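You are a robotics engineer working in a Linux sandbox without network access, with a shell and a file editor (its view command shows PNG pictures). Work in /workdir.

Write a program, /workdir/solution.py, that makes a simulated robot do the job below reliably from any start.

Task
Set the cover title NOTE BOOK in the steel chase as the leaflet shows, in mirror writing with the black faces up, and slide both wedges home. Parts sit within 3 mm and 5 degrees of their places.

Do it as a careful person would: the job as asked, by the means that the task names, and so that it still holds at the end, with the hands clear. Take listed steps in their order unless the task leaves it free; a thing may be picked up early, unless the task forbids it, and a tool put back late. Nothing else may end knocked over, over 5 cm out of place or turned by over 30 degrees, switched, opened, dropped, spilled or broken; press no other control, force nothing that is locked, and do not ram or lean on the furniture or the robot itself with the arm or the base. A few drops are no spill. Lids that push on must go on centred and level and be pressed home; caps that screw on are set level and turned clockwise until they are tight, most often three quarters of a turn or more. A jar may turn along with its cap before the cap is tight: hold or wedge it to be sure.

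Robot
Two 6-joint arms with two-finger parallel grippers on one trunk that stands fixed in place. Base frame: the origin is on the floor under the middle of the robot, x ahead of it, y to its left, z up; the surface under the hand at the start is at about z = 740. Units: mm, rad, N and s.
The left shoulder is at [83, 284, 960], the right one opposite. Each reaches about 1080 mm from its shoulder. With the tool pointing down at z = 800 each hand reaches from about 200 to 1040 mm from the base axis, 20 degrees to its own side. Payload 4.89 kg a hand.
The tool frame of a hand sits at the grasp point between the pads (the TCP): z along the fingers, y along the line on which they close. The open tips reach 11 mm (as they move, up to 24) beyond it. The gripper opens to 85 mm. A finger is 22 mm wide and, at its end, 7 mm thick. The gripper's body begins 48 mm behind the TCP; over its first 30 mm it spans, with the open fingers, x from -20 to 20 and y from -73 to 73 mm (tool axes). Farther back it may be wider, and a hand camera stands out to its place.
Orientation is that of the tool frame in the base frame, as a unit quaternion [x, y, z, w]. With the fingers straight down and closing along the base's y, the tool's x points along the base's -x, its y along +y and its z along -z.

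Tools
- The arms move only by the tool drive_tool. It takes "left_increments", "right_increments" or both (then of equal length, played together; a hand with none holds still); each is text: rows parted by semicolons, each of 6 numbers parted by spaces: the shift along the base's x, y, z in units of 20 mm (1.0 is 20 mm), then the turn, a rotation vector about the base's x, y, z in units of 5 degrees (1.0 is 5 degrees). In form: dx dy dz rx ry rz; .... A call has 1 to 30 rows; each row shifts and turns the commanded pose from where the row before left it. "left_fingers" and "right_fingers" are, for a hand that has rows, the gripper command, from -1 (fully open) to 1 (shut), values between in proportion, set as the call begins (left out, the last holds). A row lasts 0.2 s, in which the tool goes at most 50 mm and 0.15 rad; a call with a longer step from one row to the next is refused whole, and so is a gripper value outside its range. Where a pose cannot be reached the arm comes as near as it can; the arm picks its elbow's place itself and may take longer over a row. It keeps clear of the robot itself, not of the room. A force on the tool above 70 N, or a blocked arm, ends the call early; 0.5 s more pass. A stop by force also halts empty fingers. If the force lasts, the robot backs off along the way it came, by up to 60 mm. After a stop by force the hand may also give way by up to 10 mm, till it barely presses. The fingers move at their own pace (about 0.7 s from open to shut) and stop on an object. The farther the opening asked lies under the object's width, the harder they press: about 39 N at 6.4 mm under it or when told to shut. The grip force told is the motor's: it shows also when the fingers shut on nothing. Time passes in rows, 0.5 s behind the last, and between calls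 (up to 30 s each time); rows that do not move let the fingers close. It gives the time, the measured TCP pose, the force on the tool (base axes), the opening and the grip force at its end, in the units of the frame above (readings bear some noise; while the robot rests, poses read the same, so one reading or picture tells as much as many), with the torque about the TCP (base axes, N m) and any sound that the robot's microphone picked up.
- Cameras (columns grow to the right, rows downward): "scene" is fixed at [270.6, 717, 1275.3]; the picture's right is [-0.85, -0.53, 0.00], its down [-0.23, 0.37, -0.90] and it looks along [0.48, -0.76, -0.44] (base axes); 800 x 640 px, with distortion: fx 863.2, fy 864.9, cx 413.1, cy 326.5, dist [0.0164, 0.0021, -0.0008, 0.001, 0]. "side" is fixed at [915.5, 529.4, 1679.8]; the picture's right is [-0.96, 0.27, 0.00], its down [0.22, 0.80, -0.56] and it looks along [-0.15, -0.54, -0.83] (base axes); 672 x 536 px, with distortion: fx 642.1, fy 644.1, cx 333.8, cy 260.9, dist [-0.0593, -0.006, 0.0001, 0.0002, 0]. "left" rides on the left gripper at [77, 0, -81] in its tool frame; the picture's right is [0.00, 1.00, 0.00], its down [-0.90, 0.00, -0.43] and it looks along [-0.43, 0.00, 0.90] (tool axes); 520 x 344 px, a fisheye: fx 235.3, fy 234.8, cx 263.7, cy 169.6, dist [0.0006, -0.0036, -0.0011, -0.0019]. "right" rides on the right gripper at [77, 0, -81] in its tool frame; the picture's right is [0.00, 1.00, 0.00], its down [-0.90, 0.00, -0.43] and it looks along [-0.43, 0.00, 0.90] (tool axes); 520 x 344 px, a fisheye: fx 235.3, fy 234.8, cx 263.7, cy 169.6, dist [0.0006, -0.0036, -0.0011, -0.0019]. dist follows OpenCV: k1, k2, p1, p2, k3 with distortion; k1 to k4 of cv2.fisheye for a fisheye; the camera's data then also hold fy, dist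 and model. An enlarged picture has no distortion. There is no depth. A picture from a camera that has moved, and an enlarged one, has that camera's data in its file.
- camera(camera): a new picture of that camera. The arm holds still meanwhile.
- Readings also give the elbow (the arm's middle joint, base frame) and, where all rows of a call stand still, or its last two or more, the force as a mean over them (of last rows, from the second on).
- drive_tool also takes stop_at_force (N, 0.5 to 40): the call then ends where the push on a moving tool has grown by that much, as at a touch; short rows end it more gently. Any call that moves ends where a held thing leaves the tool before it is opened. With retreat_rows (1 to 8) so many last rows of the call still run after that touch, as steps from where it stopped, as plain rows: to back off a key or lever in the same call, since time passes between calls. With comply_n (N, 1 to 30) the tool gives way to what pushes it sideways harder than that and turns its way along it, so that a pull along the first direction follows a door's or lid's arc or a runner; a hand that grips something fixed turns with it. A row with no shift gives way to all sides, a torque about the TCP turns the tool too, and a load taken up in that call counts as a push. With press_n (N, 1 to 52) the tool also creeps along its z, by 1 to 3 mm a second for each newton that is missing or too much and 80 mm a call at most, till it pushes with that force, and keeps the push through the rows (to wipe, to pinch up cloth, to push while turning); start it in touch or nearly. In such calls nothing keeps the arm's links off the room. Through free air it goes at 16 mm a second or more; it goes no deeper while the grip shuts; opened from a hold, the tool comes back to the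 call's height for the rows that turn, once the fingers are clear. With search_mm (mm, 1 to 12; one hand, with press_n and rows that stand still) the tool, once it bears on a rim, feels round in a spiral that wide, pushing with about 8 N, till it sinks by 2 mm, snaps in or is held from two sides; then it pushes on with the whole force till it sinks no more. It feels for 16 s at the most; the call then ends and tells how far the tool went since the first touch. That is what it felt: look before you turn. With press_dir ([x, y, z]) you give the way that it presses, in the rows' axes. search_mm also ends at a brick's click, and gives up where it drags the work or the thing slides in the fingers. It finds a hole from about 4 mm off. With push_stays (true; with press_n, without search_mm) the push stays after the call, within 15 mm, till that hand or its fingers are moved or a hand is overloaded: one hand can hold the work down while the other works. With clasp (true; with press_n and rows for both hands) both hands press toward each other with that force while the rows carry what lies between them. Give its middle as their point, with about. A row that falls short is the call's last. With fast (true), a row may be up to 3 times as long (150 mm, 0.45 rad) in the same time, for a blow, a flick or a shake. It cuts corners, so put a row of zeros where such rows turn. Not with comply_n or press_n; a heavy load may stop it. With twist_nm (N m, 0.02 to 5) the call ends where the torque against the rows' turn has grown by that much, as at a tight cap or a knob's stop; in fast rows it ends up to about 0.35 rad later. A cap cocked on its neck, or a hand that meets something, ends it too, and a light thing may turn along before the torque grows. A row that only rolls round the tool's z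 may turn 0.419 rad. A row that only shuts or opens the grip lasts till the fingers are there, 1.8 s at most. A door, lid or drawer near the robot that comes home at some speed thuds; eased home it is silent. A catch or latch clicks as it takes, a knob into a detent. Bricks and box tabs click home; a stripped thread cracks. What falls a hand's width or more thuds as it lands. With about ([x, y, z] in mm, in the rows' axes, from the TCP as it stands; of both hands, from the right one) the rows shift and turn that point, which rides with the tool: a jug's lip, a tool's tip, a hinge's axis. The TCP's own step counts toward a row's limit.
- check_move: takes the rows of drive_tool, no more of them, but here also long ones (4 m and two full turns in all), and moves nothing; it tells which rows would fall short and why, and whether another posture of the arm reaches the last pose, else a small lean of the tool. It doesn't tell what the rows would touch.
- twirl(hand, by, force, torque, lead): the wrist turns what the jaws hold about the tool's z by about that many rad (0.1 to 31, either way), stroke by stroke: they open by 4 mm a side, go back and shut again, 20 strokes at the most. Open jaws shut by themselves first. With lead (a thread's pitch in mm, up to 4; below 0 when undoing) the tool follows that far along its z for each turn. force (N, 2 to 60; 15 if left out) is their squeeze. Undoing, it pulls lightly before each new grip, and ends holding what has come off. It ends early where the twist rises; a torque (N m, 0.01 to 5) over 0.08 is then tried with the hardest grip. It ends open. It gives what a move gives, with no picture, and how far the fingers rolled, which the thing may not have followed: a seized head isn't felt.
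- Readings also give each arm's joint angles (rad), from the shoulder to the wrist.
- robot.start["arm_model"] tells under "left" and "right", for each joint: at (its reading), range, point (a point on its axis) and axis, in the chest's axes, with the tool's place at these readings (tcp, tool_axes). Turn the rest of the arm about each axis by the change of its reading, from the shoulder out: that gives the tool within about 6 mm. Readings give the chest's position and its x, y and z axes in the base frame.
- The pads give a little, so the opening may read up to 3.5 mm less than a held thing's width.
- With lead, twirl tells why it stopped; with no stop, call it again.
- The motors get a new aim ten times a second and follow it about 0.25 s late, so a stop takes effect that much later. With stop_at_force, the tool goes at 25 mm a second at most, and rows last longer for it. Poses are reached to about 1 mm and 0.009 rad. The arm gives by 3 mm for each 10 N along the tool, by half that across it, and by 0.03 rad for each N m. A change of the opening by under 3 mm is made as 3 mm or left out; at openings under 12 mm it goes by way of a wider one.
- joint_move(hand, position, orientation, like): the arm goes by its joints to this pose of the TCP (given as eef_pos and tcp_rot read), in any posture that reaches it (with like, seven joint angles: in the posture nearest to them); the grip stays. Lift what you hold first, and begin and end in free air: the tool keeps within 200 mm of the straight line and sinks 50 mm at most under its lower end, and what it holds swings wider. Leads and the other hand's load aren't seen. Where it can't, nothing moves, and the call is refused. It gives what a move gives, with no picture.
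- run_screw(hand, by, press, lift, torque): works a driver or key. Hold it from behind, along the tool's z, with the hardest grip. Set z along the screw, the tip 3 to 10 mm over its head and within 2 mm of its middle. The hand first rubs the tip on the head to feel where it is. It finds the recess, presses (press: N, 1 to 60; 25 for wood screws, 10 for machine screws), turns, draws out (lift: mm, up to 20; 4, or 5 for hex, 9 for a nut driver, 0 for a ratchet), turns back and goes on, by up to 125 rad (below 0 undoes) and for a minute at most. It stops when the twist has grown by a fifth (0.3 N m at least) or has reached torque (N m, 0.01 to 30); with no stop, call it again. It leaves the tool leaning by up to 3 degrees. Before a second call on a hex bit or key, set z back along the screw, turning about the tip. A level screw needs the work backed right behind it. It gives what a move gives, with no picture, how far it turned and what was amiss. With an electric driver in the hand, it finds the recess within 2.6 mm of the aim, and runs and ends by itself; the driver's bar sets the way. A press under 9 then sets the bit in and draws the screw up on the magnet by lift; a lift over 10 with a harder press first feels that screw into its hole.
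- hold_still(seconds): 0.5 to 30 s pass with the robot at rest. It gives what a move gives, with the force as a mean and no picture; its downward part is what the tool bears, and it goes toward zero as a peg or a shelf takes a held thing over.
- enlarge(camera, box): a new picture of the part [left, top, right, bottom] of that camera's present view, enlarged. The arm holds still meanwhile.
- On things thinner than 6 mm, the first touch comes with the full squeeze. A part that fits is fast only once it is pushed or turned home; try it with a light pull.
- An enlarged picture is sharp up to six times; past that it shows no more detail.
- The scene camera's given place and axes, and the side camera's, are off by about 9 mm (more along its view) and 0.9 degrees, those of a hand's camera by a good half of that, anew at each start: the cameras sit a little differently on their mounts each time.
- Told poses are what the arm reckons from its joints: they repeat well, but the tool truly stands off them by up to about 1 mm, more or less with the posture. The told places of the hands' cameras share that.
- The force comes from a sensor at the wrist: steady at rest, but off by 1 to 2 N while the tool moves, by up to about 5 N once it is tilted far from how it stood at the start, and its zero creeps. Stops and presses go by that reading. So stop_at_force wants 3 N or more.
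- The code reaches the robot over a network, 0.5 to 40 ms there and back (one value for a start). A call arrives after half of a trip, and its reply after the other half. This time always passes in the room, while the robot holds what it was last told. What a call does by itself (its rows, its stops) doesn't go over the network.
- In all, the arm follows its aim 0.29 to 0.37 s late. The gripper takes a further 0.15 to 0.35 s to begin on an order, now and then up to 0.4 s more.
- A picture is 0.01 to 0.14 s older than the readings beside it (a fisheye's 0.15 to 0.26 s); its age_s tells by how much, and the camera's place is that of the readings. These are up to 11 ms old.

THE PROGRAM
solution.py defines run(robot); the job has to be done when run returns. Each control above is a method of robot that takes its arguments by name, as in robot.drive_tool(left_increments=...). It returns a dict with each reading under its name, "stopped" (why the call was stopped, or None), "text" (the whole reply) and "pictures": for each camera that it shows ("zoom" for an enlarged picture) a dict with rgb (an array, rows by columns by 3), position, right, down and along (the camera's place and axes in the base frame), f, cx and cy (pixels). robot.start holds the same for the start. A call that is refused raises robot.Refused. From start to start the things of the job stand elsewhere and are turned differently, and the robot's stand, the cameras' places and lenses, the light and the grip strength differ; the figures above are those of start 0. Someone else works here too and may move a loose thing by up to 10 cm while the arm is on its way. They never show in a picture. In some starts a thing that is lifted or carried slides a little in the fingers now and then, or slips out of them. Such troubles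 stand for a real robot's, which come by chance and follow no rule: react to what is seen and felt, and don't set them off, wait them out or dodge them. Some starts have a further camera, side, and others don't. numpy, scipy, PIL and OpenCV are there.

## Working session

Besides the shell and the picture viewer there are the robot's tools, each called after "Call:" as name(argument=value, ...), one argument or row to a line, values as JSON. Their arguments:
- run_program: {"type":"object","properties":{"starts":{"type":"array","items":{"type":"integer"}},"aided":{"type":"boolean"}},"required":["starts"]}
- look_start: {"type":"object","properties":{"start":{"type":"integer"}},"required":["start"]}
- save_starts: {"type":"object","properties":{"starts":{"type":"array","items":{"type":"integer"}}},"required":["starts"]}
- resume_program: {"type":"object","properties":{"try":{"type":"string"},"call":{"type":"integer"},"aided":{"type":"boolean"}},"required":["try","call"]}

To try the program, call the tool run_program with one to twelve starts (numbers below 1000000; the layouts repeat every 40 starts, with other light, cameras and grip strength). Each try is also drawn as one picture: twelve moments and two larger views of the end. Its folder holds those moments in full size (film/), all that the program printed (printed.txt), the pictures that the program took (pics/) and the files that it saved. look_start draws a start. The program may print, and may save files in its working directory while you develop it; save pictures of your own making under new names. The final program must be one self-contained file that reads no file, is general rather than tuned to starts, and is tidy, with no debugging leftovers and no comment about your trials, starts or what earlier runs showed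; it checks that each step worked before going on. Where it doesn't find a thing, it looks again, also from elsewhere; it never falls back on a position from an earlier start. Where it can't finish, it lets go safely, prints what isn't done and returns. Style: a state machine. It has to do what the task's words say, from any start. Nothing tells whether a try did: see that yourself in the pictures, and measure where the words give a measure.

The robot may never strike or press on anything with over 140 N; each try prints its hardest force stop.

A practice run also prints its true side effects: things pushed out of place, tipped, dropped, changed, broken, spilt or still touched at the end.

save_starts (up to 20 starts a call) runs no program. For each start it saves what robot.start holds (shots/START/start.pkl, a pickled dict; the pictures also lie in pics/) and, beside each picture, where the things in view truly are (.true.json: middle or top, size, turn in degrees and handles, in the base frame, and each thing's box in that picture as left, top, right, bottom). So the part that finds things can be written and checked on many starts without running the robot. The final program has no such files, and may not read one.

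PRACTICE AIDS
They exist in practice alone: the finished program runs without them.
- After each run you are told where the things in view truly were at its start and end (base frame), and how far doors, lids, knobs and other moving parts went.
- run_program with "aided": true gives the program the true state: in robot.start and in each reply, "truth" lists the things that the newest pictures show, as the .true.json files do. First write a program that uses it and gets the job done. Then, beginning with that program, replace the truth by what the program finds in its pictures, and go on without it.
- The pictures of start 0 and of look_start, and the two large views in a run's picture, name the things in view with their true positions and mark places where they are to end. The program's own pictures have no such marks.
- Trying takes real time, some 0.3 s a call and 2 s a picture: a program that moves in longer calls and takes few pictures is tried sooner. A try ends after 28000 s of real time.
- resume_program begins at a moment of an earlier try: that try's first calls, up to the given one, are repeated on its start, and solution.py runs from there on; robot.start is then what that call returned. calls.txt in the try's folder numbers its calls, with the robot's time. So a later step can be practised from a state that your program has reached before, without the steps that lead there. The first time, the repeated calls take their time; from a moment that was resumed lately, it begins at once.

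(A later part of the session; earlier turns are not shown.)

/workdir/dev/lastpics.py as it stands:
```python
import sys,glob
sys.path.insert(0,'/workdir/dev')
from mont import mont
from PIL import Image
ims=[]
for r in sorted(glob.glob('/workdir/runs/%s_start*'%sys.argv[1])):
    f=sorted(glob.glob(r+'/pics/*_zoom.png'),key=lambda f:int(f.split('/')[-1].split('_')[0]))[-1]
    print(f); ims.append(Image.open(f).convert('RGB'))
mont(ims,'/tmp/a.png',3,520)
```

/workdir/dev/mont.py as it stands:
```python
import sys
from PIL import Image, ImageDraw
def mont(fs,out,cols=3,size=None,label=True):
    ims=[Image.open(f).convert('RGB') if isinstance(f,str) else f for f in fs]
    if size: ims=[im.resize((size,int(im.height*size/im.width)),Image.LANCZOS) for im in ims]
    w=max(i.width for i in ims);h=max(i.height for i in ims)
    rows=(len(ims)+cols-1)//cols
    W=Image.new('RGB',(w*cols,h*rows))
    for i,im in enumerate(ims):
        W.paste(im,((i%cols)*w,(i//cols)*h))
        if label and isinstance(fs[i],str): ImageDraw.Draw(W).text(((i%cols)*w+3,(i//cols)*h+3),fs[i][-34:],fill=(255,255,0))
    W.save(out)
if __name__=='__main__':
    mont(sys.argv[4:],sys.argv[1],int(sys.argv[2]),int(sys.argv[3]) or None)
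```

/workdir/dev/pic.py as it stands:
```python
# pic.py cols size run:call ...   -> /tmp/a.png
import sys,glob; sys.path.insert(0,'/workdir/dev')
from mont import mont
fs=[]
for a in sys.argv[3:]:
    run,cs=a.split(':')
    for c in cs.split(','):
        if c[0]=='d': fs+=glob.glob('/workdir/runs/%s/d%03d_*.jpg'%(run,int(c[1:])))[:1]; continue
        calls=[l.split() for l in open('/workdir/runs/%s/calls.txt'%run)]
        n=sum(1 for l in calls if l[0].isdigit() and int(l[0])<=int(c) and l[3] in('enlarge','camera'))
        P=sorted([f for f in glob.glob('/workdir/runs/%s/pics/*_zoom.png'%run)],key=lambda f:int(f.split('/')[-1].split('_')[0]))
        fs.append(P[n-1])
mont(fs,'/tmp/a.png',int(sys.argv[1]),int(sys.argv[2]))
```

```bash
cd /workdir && awk -F'[][]' '$2>=556 && $2<=586' runs/031_start2011/log.txt | cut -c1-200; sed -n 563,586p runs/031_start2011/calls.txt | tr '\n' ';'; echo; sed -n '/^class Arm/,$p' src/f_arm.py
```

```text
[563]    push wedge u 0
[565]    at wedge r0.99 [46.4 -4.9] -4.7deg 
[569]    push wedge u 1
[571]    NOT at block r0.77 [-0.7 0.1] 0.0deg 
[571]    at wedge r0.98 [28.5 -3.7] -4.9deg 
[573]    NOT at block r0.59 [-0.7 0.1] 0.0deg 
[582] TROUBLE in push : the arm did not get there: None
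[585]    at wedge r0.93 [-2.2 0.2] 0.0deg 
[585] CHOOSE 16 wedge [926.7 -69.8 764.8] e 1
563 1104.3 s drive_tool;564 1107.3 s drive_tool;565 1107.3 s enlarge;566 1112.0 s drive_tool;567 1114.6 s drive_tool;568 1116.5 s drive_tool;569 1118.2 s drive_tool;570 1121.1 s drive_tool;571 1121.1 s enlarge;572 1126.1 s drive_tool;573 1126.1 s enlarge;574 1127.6 s drive_tool;575 1127.6 s enlarge;576 1130.2 s drive_tool;577 1132.9 s drive_tool;578 1136.9 s drive_tool;579 1138.0 s drive_tool;580 1139.0 s drive_tool;581 1140.0 s drive_tool;582 1141.7 s drive_tool;583 1142.9 s drive_tool;584 1146.0 s drive_tool;585 1146.0 s enlarge;586 1150.0 s drive_tool;
class Arm:
    """One arm with its hand and camera."""

    def __init__(self, robot, side):
        self.robot, self.side, self.reading = robot, side, robot.start
        self.shoulder = SHOULDERS[side]
        self.lens = robot.start["pictures"][side]
        self.mount = inverse(self.tool) @ camera_pose(self.lens)
        self.camera = Camera()
        self.load = None  # corners of what it holds, in the tool's frame
        self.width = None

    @property
    def tool(self):
        rotation = Rotation.from_quat(self.reading[self.side + "_tcp_rot"]).as_matrix()
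        return pose(self.reading[self.side + "_eef_pos"], rotation)

    @property
    def opening(self):
        return float(self.reading[self.side + "_opening"])

    @property
    def force(self):
        return np.array(self.reading[self.side + "_wrist_force"], float)

    # -- what it can reach

    def bearing(self, points):
        """Direction from the shoulder in degrees, and level distance."""
        out = points - self.shoulder
        return np.degrees(np.arctan2(out[..., 1], out[..., 0])), np.hypot(out[..., 0], out[..., 1])

    def wrist(self, tools):
        """For a stack of tool poses: the joints of the wrist, and the mm of reach left over (below 0: none)."""
        outward = 1 if self.side == "left" else -1
        along = tools[:, :3, 2]
        last = tools[:, :3, 3] - 242 * along
        bearing, far = self.bearing(last)
        pan = np.radians(bearing) + outward * np.arcsin(134 / np.maximum(far, 135))
        sideways = np.column_stack([-np.sin(pan), np.cos(pan), 0 * pan])
        link = np.cross(along, sideways)
        middle = last - 100 * unit(link)
        first = middle + outward * 134 * sideways
        rolled_over = (tools[:, :3, 0] * unit(link)).sum(axis=1) > np.cos(np.radians(16))
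        awkward = rolled_over | (np.linalg.norm(link, axis=1) < 0.35) | (far < 300) | (outward * last[:, 1] < -230)
        spare = 808 - np.linalg.norm(first - self.shoulder, axis=1)
        return np.stack([last, middle, first], axis=1), np.where(awkward, -1000, spare)

    def clearance(self, terrain, tools, points):
        """The margin that these points of the tool and the wrist keep at each pose; -1 if none, or out of reach."""
        joints, spare = self.wrist(tools)
        result, within = np.full(len(tools), -1.0), spare >= 0
        if within.any():
            balls = (joints[within][:, :, None] + BALL).reshape(within.sum(), -1, 3)
            carried = apply(tools[within], points if points.ndim == 2 else points[within])
            result[within] = terrain.clearance(np.concatenate([carried, balls], axis=1))
        return result

    def drawn_in(self, tool):
        """The pose, moved towards the shoulder if it lies too far out."""
        inward = unit((self.shoulder - tool[:3, 3]) * [1, 1, 0])
        for _ in range(4):
            spare = self.wrist(tool[None])[1][0]
            if -500 < spare < 3:
                tool = shifted(tool, inward * (6 - spare))
        return tool

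    # -- moving

    def between(self, start, end, step=35.0):
        """Poses in a line to the end, a row apart, that turn the way on which the wrist does not roll over."""
        leans, headings = [], []
        for tool in (start, end):
            lean = Rotation.align_vectors([tool[:3, 2]], [-UP])[0]
            bearing = self.bearing(tool[:3, 3])[0]
            leans.append(lean.as_rotvec(degrees=True))
            headings.append(bearing + wrap(yaw_of(lean.as_matrix().T @ tool[:3, :3] @ DOWN) - bearing))
        turning = np.linalg.norm(leans[1] - leans[0]) + abs(headings[1] - headings[0])
        count = int(max(distance(start, end) / step, turning / 7.5)) + 1
        shares = np.arange(1, count + 1)[:, None] / count
        rotations = (Rotation.from_rotvec(leans[0] + shares * (leans[1] - leans[0]), degrees=True)
                     * Rotation.from_rotvec(UP * (headings[0] + shares * (headings[1] - headings[0])), degrees=True))
        positions = start[:3, 3] + shares * (end[:3, 3] - start[:3, 3])
        return np.array([pose(p, r @ DOWN) for p, r in zip(positions, rotations.as_matrix())])

    def through(self, stations, step=35.0):
        ends = [self.tool, *stations]
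        legs = [self.between(a, b, step) for a, b in zip(ends, ends[1:]) if not np.allclose(a, b)]
        return np.concatenate(legs or [ends[-1][None]])

    def drive(self, path, opening=None, **options):
        """Takes the tool through these poses, a row each. Tells whether it was stopped."""
        if opening is not None:
            options[self.side + "_fingers"] = float(np.clip(1 - 2 * opening / WIDEST, -1, 1))
        for first in range(0, len(path), 30):
            poses = np.concatenate([[self.tool], path[first:first + 30]])
            turns = Rotation.from_matrix(poses[1:, :3, :3] @ poses[:-1, :3, :3].transpose(0, 2, 1))
            rows = np.hstack([np.diff(poses[:, :3, 3], axis=0) / 20, turns.as_rotvec(degrees=True) / 5]).round(5)
            options[self.side + "_increments"] = ";".join(" ".join(f"{v + 0:.5f}" for v in row) for row in rows)
            self.reading = self.robot.drive_tool(**options)
            if self.load is not None and self.opening < self.width - 4:
                self.load = None
                raise Trouble("the part slipped out of the fingers")
            if self.reading["stopped"]:
                return True
        return False

    def move(self, *stations, opening=None, step=35.0):
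        """Goes through free air, and comes to rest."""
        path = self.through(stations, step)
        stopped = self.drive(np.concatenate([path, path[-1:]]), opening)
        if stopped or distance(self.tool, path[-1]) > 6 or angle_between(self.tool, path[-1]) > 3:
            raise Trouble("the arm did not get there: " + str(self.reading["stopped"]))

    def feel(self, goal, force, slow=10.0):
        """Goes straight on, the last mm slowly, until it meets this force. Tells whether it did."""
        start = self.tool
        rest = distance(start, goal) - slow
        brisk = shifted(goal, unit(start[:3, 3] - goal[:3, 3]) * slow)
        path = [self.between(start, brisk, 4.5), self.between(brisk, goal, 1.2)] if rest > 1 else \
            [self.between(start, goal, 1.2)]
        return self.drive(np.concatenate(path), stop_at_force=force)

    def press(self, goal, force):
        """Like feel, but it makes up for what the arm gives under a load."""
        way, unloaded = unit((goal - self.tool)[:3, 3]), self.force
        for _ in range(5):
            load = (unloaded - self.force) @ way
            if load < 0.8 * force and (goal - self.tool)[:3, 3] @ way < 0.25:
                return False
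            if load >= 0.8 * force or self.feel(goal, max(force - load, 3), slow=14):
                return True
        return False

    def fingers(self, opening):
        if opening > 0:
            self.load = None
        self.drive([self.tool], opening)

    def route(self, terrain, goal, opening, level, detours, shunned):
        """Stations of a short free way to a pose, or None. A load is kept from over the shunned points."""
        points = hand_points(*sorted([self.opening, opening]))
        if self.load is not None:
            points = np.concatenate([points, self.load, (self.load[:, None] + self.load).reshape(-1, 3) / 2])
        ends = np.array([self.tool, goal])
        at_ends = self.clearance(terrain, ends, points)
        best, least = None, np.inf
        for height in (0, 100, 150, 230, 330):
            raised = [self.drawn_in(shifted(end, UP * max(level + height - end[2, 3], 0))) for end in ends]
            turning = self.between(*raised, step=1e3)
            halfway = turning[(len(turning) - 1) // 2][:3, :3]
            for detour in ([], *detours):
                aside = [pose([*point[:2], max(p[2, 3] for p in raised)], halfway) for point in detour]
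                stations = [raised[0], *aside, raised[1], goal]
                length = sum(distance(a, b) for a, b in zip([self.tool] + stations, stations))
                if length >= least:
                    continue
                path = self.through(stations, 12.0)
                if self.load is not None and len(shunned):
                    loads = apply(path, self.load.mean(axis=0, keepdims=True))
                    gaps = np.linalg.norm((loads - shunned)[..., :2], axis=2).min(axis=1)
                    length += 6 * np.maximum(24 - gaps, 0).sum()
                near_end = np.linalg.norm(path[:, None, :3, 3] - ends[:, :3, 3], axis=2) < 30
                needed = np.where(near_end, np.minimum(at_ends, 3), 8).min(axis=1)
                if length < least and (self.clearance(terrain, path, points) >= needed).all():
                    best, least = stations, length
        return best

    # -- looking

    def viewpoints(self, terrain, target, away):
        """Free poses of the tool from which the camera sees the target from so far away."""
        bearing = self.bearing(target)[0]
        tools = []
        for lean, heading in itertools.product((0, 16, 32), range(-120, 121, 30)):
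            rotation = turn("z", bearing) @ turn("y", -lean) @ turn("z", heading) @ DOWN
            for across, down in itertools.product((-0.4, 0, 0.4), (-0.25, -0.08, 0.1)):
                seen = apply(self.mount, away * unit(np.array([across, down, 1])))
                tools.append(pose(target - rotation @ seen, rotation))
        tools = np.array(tools)
        eyes = apply(tools, self.mount[None, :3, 3])
        sight = target + np.linspace(0.3, 1, 8)[:, None] * (eyes - target)
        free = self.clearance(terrain, shifted(tools, -10 * UP), hand_points(0, WIDEST)) >= 8
        return tools[free & (terrain.clearance(sight) >= 5) & (self.wrist(tools)[1] > 5)]

    def look(self, target, radius):
        """An enlarged picture of what lies within the radius of a point."""
        local = apply(inverse(self.tool @ self.mount), target)
        off_axis = np.arctan2(np.hypot(*local[:2]), local[2])
        middle = np.array([self.lens["cx"], self.lens["cy"]]) + self.lens["f"] * off_axis * unit(local[:2])
        half = self.lens["f"] * np.arctan(radius / np.linalg.norm(local))
        size = np.array(self.lens["rgb"].shape[1::-1]) - 1
        box = np.concatenate([np.clip(middle - half, 0, size - 40), np.clip(middle + half, 40, size)])
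        reply = self.robot.enlarge(camera=self.side, box=[round(edge) for edge in box])
        hand = finger_solids(self.opening) + ([] if self.load is None else [self.load])
        return View(reply["pictures"]["zoom"], self.camera, [apply(self.tool, solid) for solid in hand])
```

```bash
cd /workdir && export OMP_NUM_THREADS=1 OPENBLAS_NUM_THREADS=1 && grep -c "did not get there" runs/0[123]*/log.txt runs/0[23]*/printed.txt 2>/dev/null | grep -v ":0"; python3 dev/pic.py 4 480 031_start2011:565,571,585,624
```

```text
runs/030_start2016/log.txt:1
runs/031_start2011/log.txt:1
```

View /tmp/a.png

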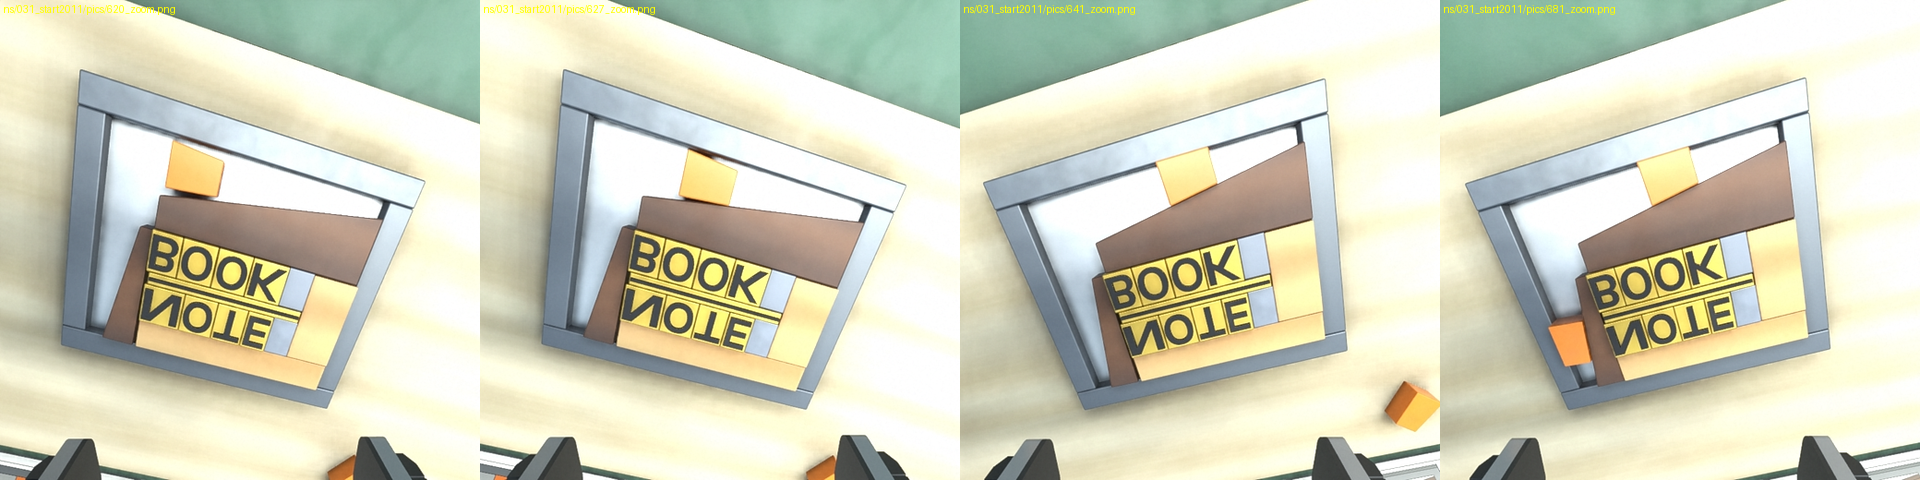

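Call:
run_program(
  starts=[2018,2019,2020,2021,2022,2023],
)

```text
start 2018: the program ran to its end; ended at 1132 s after 537 calls; force stops 0; side effects: none; picture: runs/032_start2018/film.png
truly, at the start (base frame, mm): steel chase middle [631.0, -170.0, 761.0], turned -90.0 degrees; long beech bar middle [818.0, -499.0, 761.0], turned 138.0 degrees; short beech block middle [477.0, -149.0, 749.0], turned -84.0 degrees; lead spacer middle [493.0, 148.0, 749.0], turned -142.0 degrees; brass letter e middle [638.0, 156.0, 764.0], turned 48.0 degrees; brass letter t middle [714.0, 65.0, 764.0], turned 74.0 degrees; brass letter o middle [727.0, 166.0, 764.0], turned 128.0 degrees; brass letter n middle [587.0, -2.0, 764.0], turned -97.0 degrees; lead spacer middle [828.0, 103.0, 761.0], turned 29.0 degrees; brass letter k middle [815.0, -58.0, 764.0], turned 3.0 degrees; brass letter o middle [643.0, -33.0, 764.0], turned -102.0 degrees; brass letter o middle [482.0, -107.0, 753.0], turned 117.0 degrees; brass letter b middle [821.0, 159.0, 764.0], turned -178.0 degrees; brass line rule middle [695.0, -426.0, 764.0], turned -40.0 degrees; short tapered stick middle [491.0, -430.0, 756.0], turned -41.0 degrees; long tapered stick middle [661.0, -525.0, 761.0], turned -26.0 degrees
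truly, at the end (base frame, mm): steel chase middle [631.0, -170.0, 761.0], turned -90.0 degrees; long beech bar middle [686.0, -151.0, 768.0], turned 90.0 degrees; short beech block middle [647.0, -99.0, 768.0], turned 90.0 degrees; lead spacer middle [630.0, -123.0, 768.0], turned -90.0 degrees; brass letter e middle [664.0, -140.0, 771.0], turned -90.0 degrees; brass letter t middle [664.0, -159.0, 771.0], turned -90.0 degrees; brass letter o middle [630.0, -188.0, 771.0], turned 90.0 degrees; brass letter n middle [664.0, -205.0, 771.0], turned 90.0 degrees; lead spacer middle [664.0, -123.0, 768.0], turned 90.0 degrees; brass letter k middle [630.0, -143.0, 771.0], turned -90.0 degrees; brass letter o middle [664.0, -180.0, 771.0], turned 90.0 degrees; brass letter o middle [630.0, -166.0, 771.0], turned 90.0 degrees; brass letter b middle [630.0, -208.0, 771.0], turned -90.0 degrees; brass line rule middle [647.0, -165.0, 771.0], turned -90.0 degrees; short tapered stick middle [657.0, -228.0, 768.0], turned -90.0 degrees; long tapered stick middle [597.0, -151.0, 768.0], turned -90.0 degrees
Trouble in step pick: the fingers did not close on the part
The forme is set and locked.

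start 2019: the program ran to its end; ended at 1156 s after 549 calls; force stops 0; side effects: none; picture: runs/032_start2019/film.png
truly, at the start (base frame, mm): steel chase middle [731.0, -220.0, 761.0], turned -90.0 degrees; long beech bar middle [761.0, -379.0, 761.0], turned -164.0 degrees; short beech block middle [618.0, -466.0, 761.0], turned -42.0 degrees; lead spacer middle [699.0, 160.0, 761.0], turned 114.0 degrees; brass letter e middle [901.0, 116.0, 764.0], turned -101.0 degrees; brass letter t middle [812.0, 77.0, 764.0], turned -119.0 degrees; brass letter o middle [958.0, 37.0, 751.0], turned 119.0 degrees; brass letter n middle [593.0, 96.0, 752.0], turned -91.0 degrees; lead spacer middle [741.0, 55.0, 761.0], turned -22.0 degrees; brass letter k middle [895.0, -76.0, 764.0], turned 62.0 degrees; brass letter o middle [760.0, 169.0, 764.0], turned -158.0 degrees; brass letter o middle [578.0, 2.0, 752.0], turned -36.0 degrees; brass letter b middle [857.0, 69.0, 764.0], turned -75.0 degrees; brass line rule middle [816.0, -493.0, 764.0], turned -102.0 degrees; short tapered stick middle [569.0, -327.0, 749.0], turned -115.0 degrees; long tapered stick middle [719.0, -504.0, 761.0], turned 115.0 degrees
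truly, at the end (base frame, mm): steel chase middle [731.0, -220.0, 761.0], turned -90.0 degrees; long beech bar middle [786.0, -201.0, 768.0], turned -90.0 degrees; short beech block middle [747.0, -150.0, 768.0], turned 90.0 degrees; lead spacer middle [764.0, -173.0, 768.0], turned -90.0 degrees; brass letter e middle [764.0, -190.0, 771.0], turned -90.0 degrees; brass letter t middle [764.0, -209.0, 771.0], turned -90.0 degrees; brass letter o middle [730.0, -238.0, 771.0], turned -90.0 degrees; brass letter n middle [764.0, -255.0, 771.0], turned -90.0 degrees; lead spacer middle [730.0, -173.0, 768.0], turned -90.0 degrees; brass letter k middle [730.0, -193.0, 771.0], turned -90.0 degrees; brass letter o middle [730.0, -216.0, 771.0], turned -90.0 degrees; brass letter o middle [764.0, -231.0, 771.0], turned 90.0 degrees; brass letter b middle [730.0, -259.0, 771.0], turned -90.0 degrees; brass line rule middle [747.0, -216.0, 771.0], turned -90.0 degrees; short tapered stick middle [757.0, -279.0, 768.0], turned -90.0 degrees; long tapered stick middle [697.0, -201.0, 768.0], turned -90.0 degrees
The forme is set and locked.

start 2020: the program ran to its end; ended at 1202 s after 569 calls; force stops 0; side effects: none; picture: runs/032_start2020/film.png
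truly, at the start (base frame, mm): steel chase middle [681.0, -270.0, 761.0], turned -90.0 degrees; long beech bar middle [776.0, -618.0, 761.0], turned 12.0 degrees; short beech block middle [542.0, -347.0, 756.0], turned -124.0 degrees; lead spacer middle [614.0, 110.0, 761.0], turned 99.0 degrees; brass letter e middle [667.0, 124.0, 764.0], turned 166.0 degrees; brass letter t middle [742.0, -4.0, 764.0], turned -1.0 degrees; brass letter o middle [777.0, 39.0, 764.0], turned -33.0 degrees; brass letter n middle [531.0, 23.0, 753.0], turned -114.0 degrees; lead spacer middle [688.0, -69.0, 761.0], turned -74.0 degrees; brass letter k middle [733.0, -85.0, 764.0], turned -83.0 degrees; brass letter o middle [824.0, 28.0, 764.0], turned 20.0 degrees; brass letter o middle [637.0, -63.0, 764.0], turned -139.0 degrees; brass letter b middle [735.0, 100.0, 764.0], turned 52.0 degrees; brass line rule middle [820.0, -549.0, 764.0], turned 37.0 degrees; short tapered stick middle [575.0, -505.0, 761.0], turned 101.0 degrees; long tapered stick middle [711.0, -510.0, 761.0], turned -90.0 degrees
truly, at the end (base frame, mm): steel chase middle [681.0, -270.0, 761.0], turned -90.0 degrees; long beech bar middle [736.0, -251.0, 768.0], turned -90.0 degrees; short beech block middle [697.0, -200.0, 768.0], turned 90.0 degrees; lead spacer middle [680.0, -223.0, 768.0], turned -90.0 degrees; brass letter e middle [714.0, -240.0, 771.0], turned -90.0 degrees; brass letter t middle [714.0, -259.0, 771.0], turned -90.0 degrees; brass letter o middle [680.0, -266.0, 771.0], turned 90.0 degrees; brass letter n middle [714.0, -305.0, 771.0], turned 90.0 degrees; lead spacer middle [714.0, -223.0, 768.0], turned 90.0 degrees; brass letter k middle [680.0, -243.0, 771.0], turned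 -90.0 degrees; brass letter o middle [680.0, -288.0, 771.0], turned 90.0 degrees; brass letter o middle [714.0, -281.0, 771.0], turned 90.0 degrees; brass letter b middle [680.0, -309.0, 771.0], turned -90.0 degrees; brass line rule middle [697.0, -265.0, 771.0], turned -90.0 degrees; short tapered stick middle [707.0, -329.0, 768.0], turned -90.0 degrees; long tapered stick middle [647.0, -251.0, 768.0], turned -90.0 degrees
Trouble in step carry: the part slipped out of the fingers
Trouble in step pick: the part slipped out of the fingers
Trouble in step carry: the part slipped out of the fingers
The forme is set and locked.

start 2021: the program ran to its end; ended at 1209 s after 583 calls; force stops 0; side effects: none; picture: runs/032_start2021/film.png
truly, at the start (base frame, mm): steel chase middle [731.0, -270.0, 761.0], turned -90.0 degrees; long beech bar middle [841.0, -590.0, 761.0], turned -74.0 degrees; short beech block middle [578.0, -371.0, 749.0], turned 44.0 degrees; lead spacer middle [680.0, -82.0, 761.0], turned 61.0 degrees; brass letter e middle [768.0, 123.0, 764.0], turned 12.0 degrees; brass letter t middle [719.0, -127.0, 764.0], turned -133.0 degrees; brass letter o middle [818.0, 127.0, 764.0], turned 39.0 degrees; brass letter n middle [590.0, -53.0, 753.0], turned 110.0 degrees; lead spacer middle [913.0, -10.0, 761.0], turned -123.0 degrees; brass letter k middle [776.0, -132.0, 764.0], turned -47.0 degrees; brass letter o middle [861.0, -41.0, 764.0], turned 7.0 degrees; brass letter o middle [659.0, 116.0, 764.0], turned 118.0 degrees; brass letter b middle [846.0, 73.0, 764.0], turned -54.0 degrees; brass line rule middle [792.0, -493.0, 764.0], turned 12.0 degrees; short tapered stick middle [618.0, -484.0, 761.0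], turned -13.0 degrees; long tapered stick middle [745.0, -413.0, 761.0], turned 172.0 degrees
truly, at the end (base frame, mm): steel chase middle [731.0, -270.0, 761.0], turned -90.0 degrees; long beech bar middle [786.0, -252.0, 768.0], turned 90.0 degrees; short beech block middle [747.0, -200.0, 768.0], turned 90.0 degrees; lead spacer middle [764.0, -223.0, 768.0], turned -90.0 degrees; brass letter e middle [764.0, -241.0, 771.0], turned -90.0 degrees; brass letter t middle [764.0, -260.0, 771.0], turned -90.0 degrees; brass letter o middle [730.0, -288.0, 771.0], turned -90.0 degrees; brass letter n middle [764.0, -305.0, 771.0], turned -90.0 degrees; lead spacer middle [730.0, -223.0, 768.0], turned -90.0 degrees; brass letter k middle [730.0, -244.0, 771.0], turned -90.0 degrees; brass letter o middle [764.0, -281.0, 771.0], turned -90.0 degrees; brass letter o middle [730.0, -266.0, 771.0], turned -90.0 degrees; brass letter b middle [730.0, -309.0, 771.0], turned -90.0 degrees; brass line rule middle [747.0, -266.0, 771.0], turned 90.0 degrees; short tapered stick middle [757.0, -329.0, 768.0], turned -90.0 degrees; long tapered stick middle [697.0, -251.0, 768.0], turned -90.0 degrees
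The block has slid in the fingers.
Trouble in step carry: the part slipped out of the fingers
Trouble in step lower: the part did not land where it should
The forme is set and locked.

start 2022: the program ran to its end; ended at 1253 s after 580 calls; force stops 0; side effects: none; picture: runs/032_start2022/film.png
truly, at the start (base frame, mm): steel chase middle [731.0, -120.0, 761.0], turned -90.0 degrees; long beech bar middle [942.0, -430.0, 759.0], turned -139.0 degrees; short beech block middle [599.0, -306.0, 758.0], turned 80.0 degrees; lead spacer middle [624.0, -53.0, 761.0], turned 160.0 degrees; brass letter e middle [956.0, 169.0, 753.0], turned -115.0 degrees; brass letter t middle [806.0, 218.0, 764.0], turned 80.0 degrees; brass letter o middle [865.0, 134.0, 764.0], turned 52.0 degrees; brass letter n middle [612.0, 192.0, 764.0], turned 132.0 degrees; lead spacer middle [754.0, 59.0, 761.0], turned -128.0 degrees; brass letter k middle [808.0, 70.0, 764.0], turned 95.0 degrees; brass letter o middle [854.0, 216.0, 764.0], turned -17.0 degrees; brass letter o middle [674.0, 227.0, 764.0], turned -63.0 degrees; brass letter b middle [810.0, 152.0, 764.0], turned 107.0 degrees; brass line rule middle [830.0, -390.0, 764.0], turned 108.0 degrees; short tapered stick middle [672.0, -436.0, 761.0], turned -4.0 degrees; long tapered stick middle [760.0, -360.0, 761.0], turned -90.0 degrees
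truly, at the end (base frame, mm): steel chase middle [731.0, -120.0, 761.0], turned -90.0 degrees; long beech bar middle [786.0, -102.0, 768.0], turned 90.0 degrees; short beech block middle [746.0, -50.0, 768.0], turned -90.0 degrees; lead spacer middle [764.0, -73.0, 768.0], turned -90.0 degrees; brass letter e middle [764.0, -90.0, 771.0], turned -90.0 degrees; brass letter t middle [764.0, -109.0, 771.0], turned -90.0 degrees; brass letter o middle [764.0, -131.0, 771.0], turned -90.0 degrees; brass letter n middle [764.0, -155.0, 771.0], turned 90.0 degrees; lead spacer middle [730.0, -73.0, 768.0], turned -90.0 degrees; brass letter k middle [730.0, -93.0, 771.0], turned -90.0 degrees; brass letter o middle [730.0, -116.0, 771.0], turned 90.0 degrees; brass letter o middle [730.0, -138.0, 771.0], turned -90.0 degrees; brass letter b middle [730.0, -159.0, 771.0], turned -90.0 degrees; brass line rule middle [747.0, -116.0, 771.0], turned 90.0 degrees; short tapered stick middle [757.0, -179.0, 768.0], turned -90.0 degrees; long tapered stick middle [697.0, -101.0, 768.0], turned -90.0 degrees
The forme is set and locked.

start 2023: the program ran to its end; ended at 1288 s after 598 calls; force stops 0; side effects: none; picture: runs/032_start2023/film.png
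truly, at the start (base frame, mm): steel chase middle [681.0, -70.0, 761.0], turned -90.0 degrees; long beech bar middle [833.0, -377.0, 761.0], turned 87.0 degrees; short beech block middle [526.0, -231.0, 749.0], turned 110.0 degrees; lead spacer middle [529.0, 166.0, 749.0], turned 98.0 degrees; brass letter e middle [748.0, 235.0, 764.0], turned -133.0 degrees; brass letter t middle [722.0, 315.0, 764.0], turned -1.0 degrees; brass letter o middle [690.0, 63.0, 764.0], turned -132.0 degrees; brass letter n middle [582.0, 187.0, 764.0], turned 71.0 degrees; lead spacer middle [767.0, 289.0, 761.0], turned 103.0 degrees; brass letter k middle [794.0, 81.0, 764.0], turned 163.0 degrees; brass letter o middle [870.0, 242.0, 764.0], turned -134.0 degrees; brass letter o middle [587.0, 110.0, 764.0], turned 80.0 degrees; brass letter b middle [907.0, 203.0, 753.0], turned -77.0 degrees; brass line rule middle [767.0, -294.0, 764.0], turned 92.0 degrees; short tapered stick middle [590.0, -370.0, 761.0], turned 120.0 degrees; long tapered stick middle [711.0, -310.0, 761.0], turned -90.0 degrees
truly, at the end (base frame, mm): steel chase middle [681.0, -70.0, 761.0], turned -90.0 degrees; long beech bar middle [736.0, -51.0, 768.0], turned 90.0 degrees; short beech block middle [697.0, 1.0, 768.0], turned -90.0 degrees; lead spacer middle [714.0, -23.0, 768.0], turned -90.0 degrees; brass letter e middle [714.0, -40.0, 771.0], turned -90.0 degrees; brass letter t middle [714.0, -59.0, 771.0], turned -90.0 degrees; brass letter o middle [714.0, -80.0, 771.0], turned 90.0 degrees; brass letter n middle [714.0, -105.0, 771.0], turned -90.0 degrees; lead spacer middle [680.0, -23.0, 768.0], turned -90.0 degrees; brass letter k middle [680.0, -43.0, 771.0], turned -90.0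 degrees; brass letter o middle [680.0, -88.0, 771.0], turned -90.0 degrees; brass letter o middle [680.0, -66.0, 771.0], turned -90.0 degrees; brass letter b middle [680.0, -108.0, 771.0], turned -90.0 degrees; brass line rule middle [697.0, -65.0, 771.0], turned 90.0 degrees; short tapered stick middle [707.0, -128.0, 768.0], turned -90.0 degrees; long tapered stick middle [647.0, -51.0, 768.0], turned -90.0 degrees
The forme is set and locked.
```

```bash
cd /workdir && export OMP_NUM_THREADS=1 OPENBLAS_NUM_THREADS=1 && python3 dev/lastpics.py 032 >/dev/null
```

```text
(no output)
```

View /tmp/a.png

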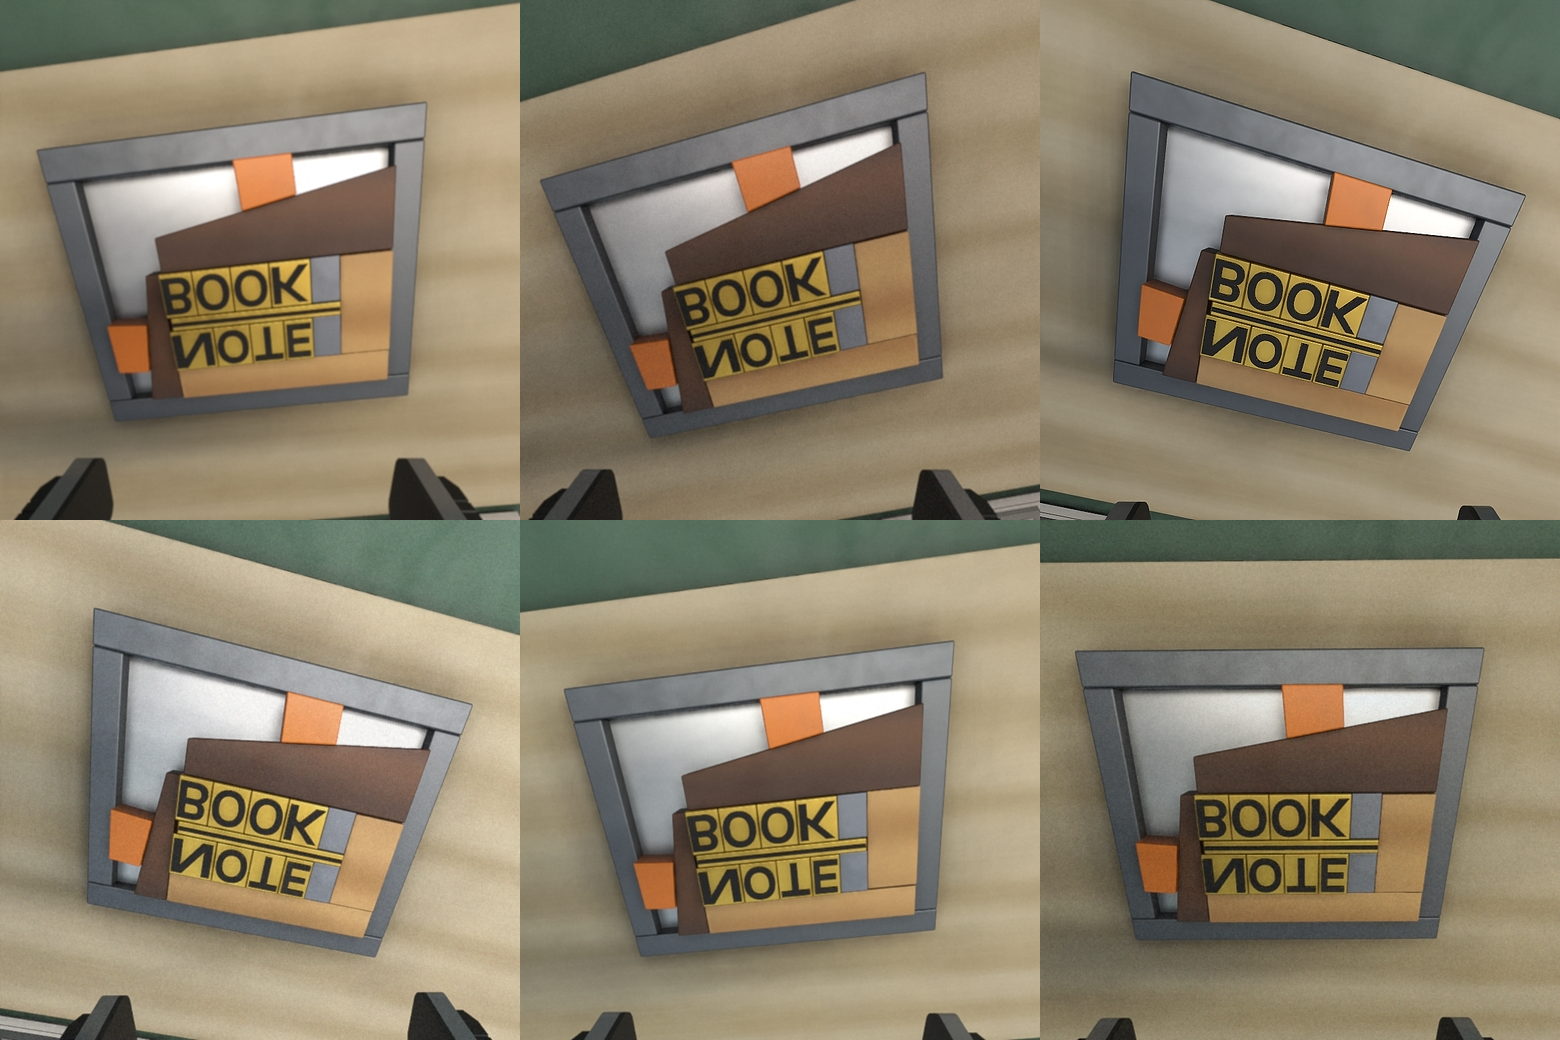

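Call:
run_program(
  starts=[2024,2025,2026,2027,2028,2029],
)

```text
start 2024: the program ran to its end; ended at 1210 s after 579 calls; force stops 0; side effects: none; picture: runs/033_start2024/film.png
truly, at the start (base frame, mm): steel chase middle [631.0, -270.0, 761.0], turned -90.0 degrees; long beech bar middle [790.0, -594.0, 761.0], turned 121.0 degrees; short beech block middle [595.0, -596.0, 761.0], turned 89.0 degrees; lead spacer middle [491.0, 27.0, 749.0], turned -44.0 degrees; brass letter e middle [685.0, 26.0, 764.0], turned 17.0 degrees; brass letter t middle [741.0, 48.0, 764.0], turned 68.0 degrees; brass letter o middle [677.0, 85.0, 764.0], turned 43.0 degrees; brass letter n middle [479.0, -138.0, 753.0], turned -159.0 degrees; lead spacer middle [759.0, 88.0, 761.0], turned -114.0 degrees; brass letter k middle [755.0, -269.0, 764.0], turned -91.0 degrees; brass letter o middle [706.0, -23.0, 764.0], turned 63.0 degrees; brass letter o middle [494.0, -64.0, 756.0], turned -114.0 degrees; brass letter b middle [802.0, 49.0, 764.0], turned 52.0 degrees; brass line rule middle [721.0, -510.0, 764.0], turned -90.0 degrees; short tapered stick middle [496.0, -487.0, 749.0], turned 176.0 degrees; long tapered stick middle [661.0, -510.0, 761.0], turned -90.0 degrees
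truly, at the end (base frame, mm): steel chase middle [631.0, -270.0, 761.0], turned -90.0 degrees; long beech bar middle [686.0, -252.0, 768.0], turned 90.0 degrees; short beech block middle [647.0, -200.0, 768.0], turned 90.0 degrees; lead spacer middle [664.0, -223.0, 768.0], turned 90.0 degrees; brass letter e middle [664.0, -241.0, 771.0], turned -90.0 degrees; brass letter t middle [664.0, -260.0, 771.0], turned -90.0 degrees; brass letter o middle [630.0, -288.0, 771.0], turned 90.0 degrees; brass letter n middle [664.0, -305.0, 771.0], turned -90.0 degrees; lead spacer middle [630.0, -223.0, 768.0], turned 90.0 degrees; brass letter k middle [630.0, -244.0, 771.0], turned -90.0 degrees; brass letter o middle [630.0, -266.0, 771.0], turned -90.0 degrees; brass letter o middle [664.0, -281.0, 771.0], turned -90.0 degrees; brass letter b middle [630.0, -309.0, 771.0], turned -90.0 degrees; brass line rule middle [647.0, -266.0, 771.0], turned -90.0 degrees; short tapered stick middle [657.0, -329.0, 768.0], turned -90.0 degrees; long tapered stick middle [597.0, -251.0, 768.0], turned -90.0 degrees
Trouble in step pick: the fingers did not close on the part
Trouble in step pick: the fingers did not close on the part
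The forme is set and locked.

start 2025: the program ran to its end; ended at 1403 s after 653 calls; force stops 0; side effects: none; picture: runs/033_start2025/film.png
truly, at the start (base frame, mm): steel chase middle [631.0, -70.0, 761.0], turned -90.0 degrees; long beech bar middle [764.0, -390.0, 761.0], turned 96.0 degrees; short beech block middle [501.0, -191.0, 758.0], turned -51.0 degrees; lead spacer middle [490.0, 278.0, 748.0], turned 71.0 degrees; brass letter e middle [810.0, 220.0, 764.0], turned 25.0 degrees; brass letter t middle [621.0, -202.0, 764.0], turned 156.0 degrees; brass letter o middle [701.0, 199.0, 764.0], turned 75.0 degrees; brass letter n middle [572.0, 278.0, 764.0], turned -39.0 degrees; lead spacer middle [757.0, 235.0, 761.0], turned -7.0 degrees; brass letter k middle [793.0, 40.0, 764.0], turned -12.0 degrees; brass letter o middle [752.0, 305.0, 764.0], turned 24.0 degrees; brass letter o middle [492.0, 141.0, 752.0], turned 1.0 degrees; brass letter b middle [768.0, 160.0, 764.0], turned 179.0 degrees; brass line rule middle [860.0, -382.0, 744.0], turned 75.0 degrees; short tapered stick middle [514.0, -335.0, 761.0], turned -1.0 degrees; long tapered stick middle [621.0, -317.0, 761.0], turned 158.0 degrees
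truly, at the end (base frame, mm): steel chase middle [631.0, -70.0, 761.0], turned -90.0 degrees; long beech bar middle [686.0, -51.0, 768.0], turned -90.0 degrees; short beech block middle [647.0, 0.0, 768.0], turned -90.0 degrees; lead spacer middle [630.0, -23.0, 768.0], turned -90.0 degrees; brass letter e middle [663.0, -40.0, 771.0], turned -90.0 degrees; brass letter t middle [663.0, -59.0, 771.0], turned -90.0 degrees; brass letter o middle [630.0, -66.0, 771.0], turned 90.0 degrees; brass letter n middle [663.0, -105.0, 771.0], turned -90.0 degrees; lead spacer middle [663.0, -23.0, 768.0], turned -90.0 degrees; brass letter k middle [630.0, -43.0, 771.0], turned -90.0 degrees; brass letter o middle [630.0, -88.0, 771.0], turned 90.0 degrees; brass letter o middle [663.0, -81.0, 771.0], turned 90.0 degrees; brass letter b middle [630.0, -109.0, 771.0], turned -90.0 degrees; brass line rule middle [647.0, -66.0, 771.0], turned -90.0 degrees; short tapered stick middle [657.0, -129.0, 768.0], turned -90.0 degrees; long tapered stick middle [597.0, -51.0, 768.0], turned -90.0 degrees
Trouble in step carry: the part slipped out of the fingers
Trouble in step carry: the part slipped out of the fingers
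Trouble in step pick: the part slipped out of the fingers
The forme is set and locked.

start 2026: the program ran to its end; ended at 1511 s after 668 calls; force stops 0; side effects: none; picture: runs/033_start2026/film.png
truly, at the start (base frame, mm): steel chase middle [781.0, -120.0, 761.0], turned -90.0 degrees; long beech bar middle [906.0, -381.0, 761.0], turned -87.0 degrees; short beech block middle [735.0, -278.0, 761.0], turned 110.0 degrees; lead spacer middle [756.0, 216.0, 761.0], turned -110.0 degrees; brass letter e middle [870.0, 186.0, 764.0], turned 8.0 degrees; brass letter t middle [771.0, 22.0, 764.0], turned 56.0 degrees; brass letter o middle [881.0, 247.0, 764.0], turned -129.0 degrees; brass letter n middle [665.0, -75.0, 764.0], turned -32.0 degrees; lead spacer middle [797.0, 99.0, 761.0], turned 24.0 degrees; brass letter k middle [944.0, -26.0, 764.0], turned -25.0 degrees; brass letter o middle [954.0, 221.0, 764.0], turned -121.0 degrees; brass letter o middle [647.0, -5.0, 758.0], turned 123.0 degrees; brass letter b middle [966.0, 161.0, 764.0], turned 63.0 degrees; brass line rule middle [871.0, -360.0, 764.0], turned -90.0 degrees; short tapered stick middle [650.0, -293.0, 749.0], turned 11.0 degrees; long tapered stick middle [811.0, -360.0, 761.0], turned -90.0 degrees
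truly, at the end (base frame, mm): steel chase middle [781.0, -120.0, 761.0], turned -90.0 degrees; long beech bar middle [836.0, -101.0, 768.0], turned -90.0 degrees; short beech block middle [797.0, -50.0, 768.0], turned 90.0 degrees; lead spacer middle [780.0, -73.0, 768.0], turned -90.0 degrees; brass letter e middle [814.0, -91.0, 771.0], turned -90.0 degrees; brass letter t middle [814.0, -110.0, 771.0], turned -90.0 degrees; brass letter o middle [814.0, -131.0, 771.0], turned 90.0 degrees; brass letter n middle [814.0, -155.0, 771.0], turned 90.0 degrees; lead spacer middle [814.0, -73.0, 768.0], turned 90.0 degrees; brass letter k middle [780.0, -94.0, 771.0], turned -90.0 degrees; brass letter o middle [780.0, -116.0, 771.0], turned -90.0 degrees; brass letter o middle [780.0, -138.0, 771.0], turned 90.0 degrees; brass letter b middle [780.0, -159.0, 771.0], turned -90.0 degrees; brass line rule middle [797.0, -115.0, 771.0], turned -90.0 degrees; short tapered stick middle [807.0, -179.0, 768.0], turned -90.0 degrees; long tapered stick middle [747.0, -101.0, 768.0], turned -90.0 degrees
Trouble in step carry: the part slipped out of the fingers
Trouble in step carry: the part slipped out of the fingers
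Trouble in step pick: the fingers did not close on the part
The long stick has slid in the fingers.
The long stick has slid in the fingers.
The forme is set and locked.

start 2027: the program ran to its end; ended at 1142 s after 546 calls; force stops 0; side effects: none; picture: runs/033_start2027/film.png
truly, at the start (base frame, mm): steel chase middle [631.0, -170.0, 761.0], turned -90.0 degrees; long beech bar middle [820.0, -459.0, 761.0], turned 32.0 degrees; short beech block middle [488.0, -245.0, 755.0], turned -4.0 degrees; lead spacer middle [472.0, 131.0, 749.0], turned 133.0 degrees; brass letter e middle [766.0, 190.0, 764.0], turned -164.0 degrees; brass letter t middle [640.0, 199.0, 764.0], turned 45.0 degrees; brass letter o middle [701.0, 199.0, 764.0], turned -82.0 degrees; brass letter n middle [473.0, -9.0, 752.0], turned -46.0 degrees; lead spacer middle [631.0, 49.0, 761.0], turned 148.0 degrees; brass letter k middle [787.0, -51.0, 764.0], turned 115.0 degrees; brass letter o middle [771.0, 122.0, 764.0], turned 129.0 degrees; brass letter o middle [485.0, 177.0, 751.0], turned 169.0 degrees; brass letter b middle [634.0, 122.0, 764.0], turned 98.0 degrees; brass line rule middle [721.0, -410.0, 764.0], turned -90.0 degrees; short tapered stick middle [509.0, -413.0, 761.0], turned 134.0 degrees; long tapered stick middle [661.0, -410.0, 761.0], turned -90.0 degrees
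truly, at the end (base frame, mm): steel chase middle [631.0, -170.0, 761.0], turned -90.0 degrees; long beech bar middle [686.0, -138.0, 775.0], turned -90.0 degrees; short beech block middle [647.0, -100.0, 768.0], turned -90.0 degrees; lead spacer middle [630.0, -123.0, 768.0], turned 90.0 degrees; brass letter e middle [664.0, -140.0, 771.0], turned -90.0 degrees; brass letter t middle [664.0, -159.0, 771.0], turned -90.0 degrees; brass letter o middle [630.0, -166.0, 771.0], turned -90.0 degrees; brass letter n middle [664.0, -205.0, 771.0], turned -90.0 degrees; lead spacer middle [664.0, -123.0, 768.0], turned 90.0 degrees; brass letter k middle [630.0, -143.0, 771.0], turned -90.0 degrees; brass letter o middle [630.0, -188.0, 771.0], turned 90.0 degrees; brass letter o middle [664.0, -181.0, 771.0], turned -90.0 degrees; brass letter b middle [630.0, -209.0, 771.0], turned -90.0 degrees; brass line rule middle [647.0, -166.0, 771.0], turned -90.0 degrees; short tapered stick middle [657.0, -229.0, 768.0], turned -90.0 degrees; long tapered stick middle [597.0, -151.0, 768.0], turned -90.0 degrees
The bar has slid in the fingers.
The bar has slid in the fingers.
Not done: bar

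start 2028: the program ran to its end; ended at 1344 s after 602 calls; force stops 0; side effects: none; picture: runs/033_start2028/film.png
truly, at the start (base frame, mm): steel chase middle [780.0, -236.0, 761.0], turned -177.0 degrees; long beech bar middle [971.0, -526.0, 761.0], turned 107.0 degrees; short beech block middle [623.0, -272.0, 749.0], turned -120.0 degrees; lead spacer middle [667.0, 17.0, 761.0], turned -167.0 degrees; brass letter e middle [917.0, 114.0, 764.0], turned 118.0 degrees; brass letter t middle [797.0, -14.0, 764.0], turned -60.0 degrees; brass letter o middle [854.0, 158.0, 764.0], turned 2.0 degrees; brass letter n middle [644.0, 85.0, 757.0], turned -33.0 degrees; lead spacer middle [772.0, 173.0, 761.0], turned 101.0 degrees; brass letter k middle [951.0, -199.0, 764.0], turned -126.0 degrees; brass letter o middle [781.0, 56.0, 764.0], turned 173.0 degrees; brass letter o middle [639.0, -113.0, 751.0], turned 21.0 degrees; brass letter b middle [804.0, -90.0, 764.0], turned -157.0 degrees; brass line rule middle [808.0, -351.0, 764.0], turned 179.0 degrees; short tapered stick middle [668.0, -537.0, 761.0], turned -45.0 degrees; long tapered stick middle [807.0, -577.0, 761.0], turned -66.0 degrees
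truly, at the end (base frame, mm): steel chase middle [780.0, -236.0, 761.0], turned -177.0 degrees; long beech bar middle [801.0, -290.0, 768.0], turned 3.0 degrees; short beech block middle [851.0, -248.0, 768.0], turned 3.0 degrees; lead spacer middle [828.0, -266.0, 768.0], turned -177.0 degrees; brass letter e middle [811.0, -267.0, 771.0], turned -177.0 degrees; brass letter t middle [792.0, -268.0, 771.0], turned -177.0 degrees; brass letter o middle [762.0, -236.0, 771.0], turned -177.0 degrees; brass letter n middle [747.0, -270.0, 771.0], turned 3.0 degrees; lead spacer middle [827.0, -232.0, 768.0], turned -177.0 degrees; brass letter k middle [806.0, -233.0, 771.0], turned -177.0 degrees; brass letter o middle [784.0, -235.0, 771.0], turned -177.0 degrees; brass letter o middle [771.0, -269.0, 771.0], turned -177.0 degrees; brass letter b middle [741.0, -237.0, 771.0], turned -177.0 degrees; brass line rule middle [785.0, -251.0, 771.0], turned -177.0 degrees; short tapered stick middle [723.0, -265.0, 768.0], turned -177.0 degrees; long tapered stick middle [798.0, -201.0, 768.0], turned -177.0 degrees
The forme is set and locked.

start 2029: the program ran to its end; ended at 1067 s after 525 calls; force stops 0; side effects: none; picture: runs/033_start2029/film.png
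truly, at the start (base frame, mm): steel chase middle [681.0, -220.0, 761.0], turned -90.0 degrees; long beech bar middle [865.0, -497.0, 761.0], turned -171.0 degrees; short beech block middle [536.0, -489.0, 755.0], turned -153.0 degrees; lead spacer middle [582.0, 59.0, 761.0], turned -86.0 degrees; brass letter e middle [786.0, 145.0, 764.0], turned -17.0 degrees; brass letter t middle [696.0, 146.0, 764.0], turned 162.0 degrees; brass letter o middle [810.0, 89.0, 764.0], turned 143.0 degrees; brass letter n middle [535.0, -76.0, 752.0], turned -53.0 degrees; lead spacer middle [707.0, -27.0, 761.0], turned -5.0 degrees; brass letter k middle [868.0, -91.0, 764.0], turned 82.0 degrees; brass letter o middle [743.0, 106.0, 764.0], turned -123.0 degrees; brass letter o middle [588.0, 117.0, 764.0], turned -91.0 degrees; brass letter b middle [791.0, 31.0, 764.0], turned 116.0 degrees; brass line rule middle [771.0, -460.0, 764.0], turned -90.0 degrees; short tapered stick middle [532.0, -205.0, 744.0], turned -79.0 degrees; long tapered stick middle [685.0, -553.0, 761.0], turned -159.0 degrees
truly, at the end (base frame, mm): steel chase middle [681.0, -220.0, 761.0], turned -90.0 degrees; long beech bar middle [736.0, -201.0, 768.0], turned 90.0 degrees; short beech block middle [697.0, -150.0, 768.0], turned 90.0 degrees; lead spacer middle [680.0, -173.0, 768.0], turned 90.0 degrees; brass letter e middle [714.0, -190.0, 771.0], turned -90.0 degrees; brass letter t middle [714.0, -209.0, 771.0], turned -90.0 degrees; brass letter o middle [714.0, -231.0, 771.0], turned 90.0 degrees; brass letter n middle [714.0, -255.0, 771.0], turned -90.0 degrees; lead spacer middle [714.0, -173.0, 768.0], turned -90.0 degrees; brass letter k middle [680.0, -193.0, 771.0],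 turned -90.0 degrees; brass letter o middle [680.0, -216.0, 771.0], turned 90.0 degrees; brass letter o middle [680.0, -238.0, 771.0], turned 90.0 degrees; brass letter b middle [680.0, -259.0, 771.0], turned -90.0 degrees; brass line rule middle [697.0, -215.0, 771.0], turned -90.0 degrees; short tapered stick middle [707.0, -279.0, 768.0], turned -90.0 degrees; long tapered stick middle [647.0, -201.0, 768.0], turned -90.0 degrees
The forme is set and locked.
```

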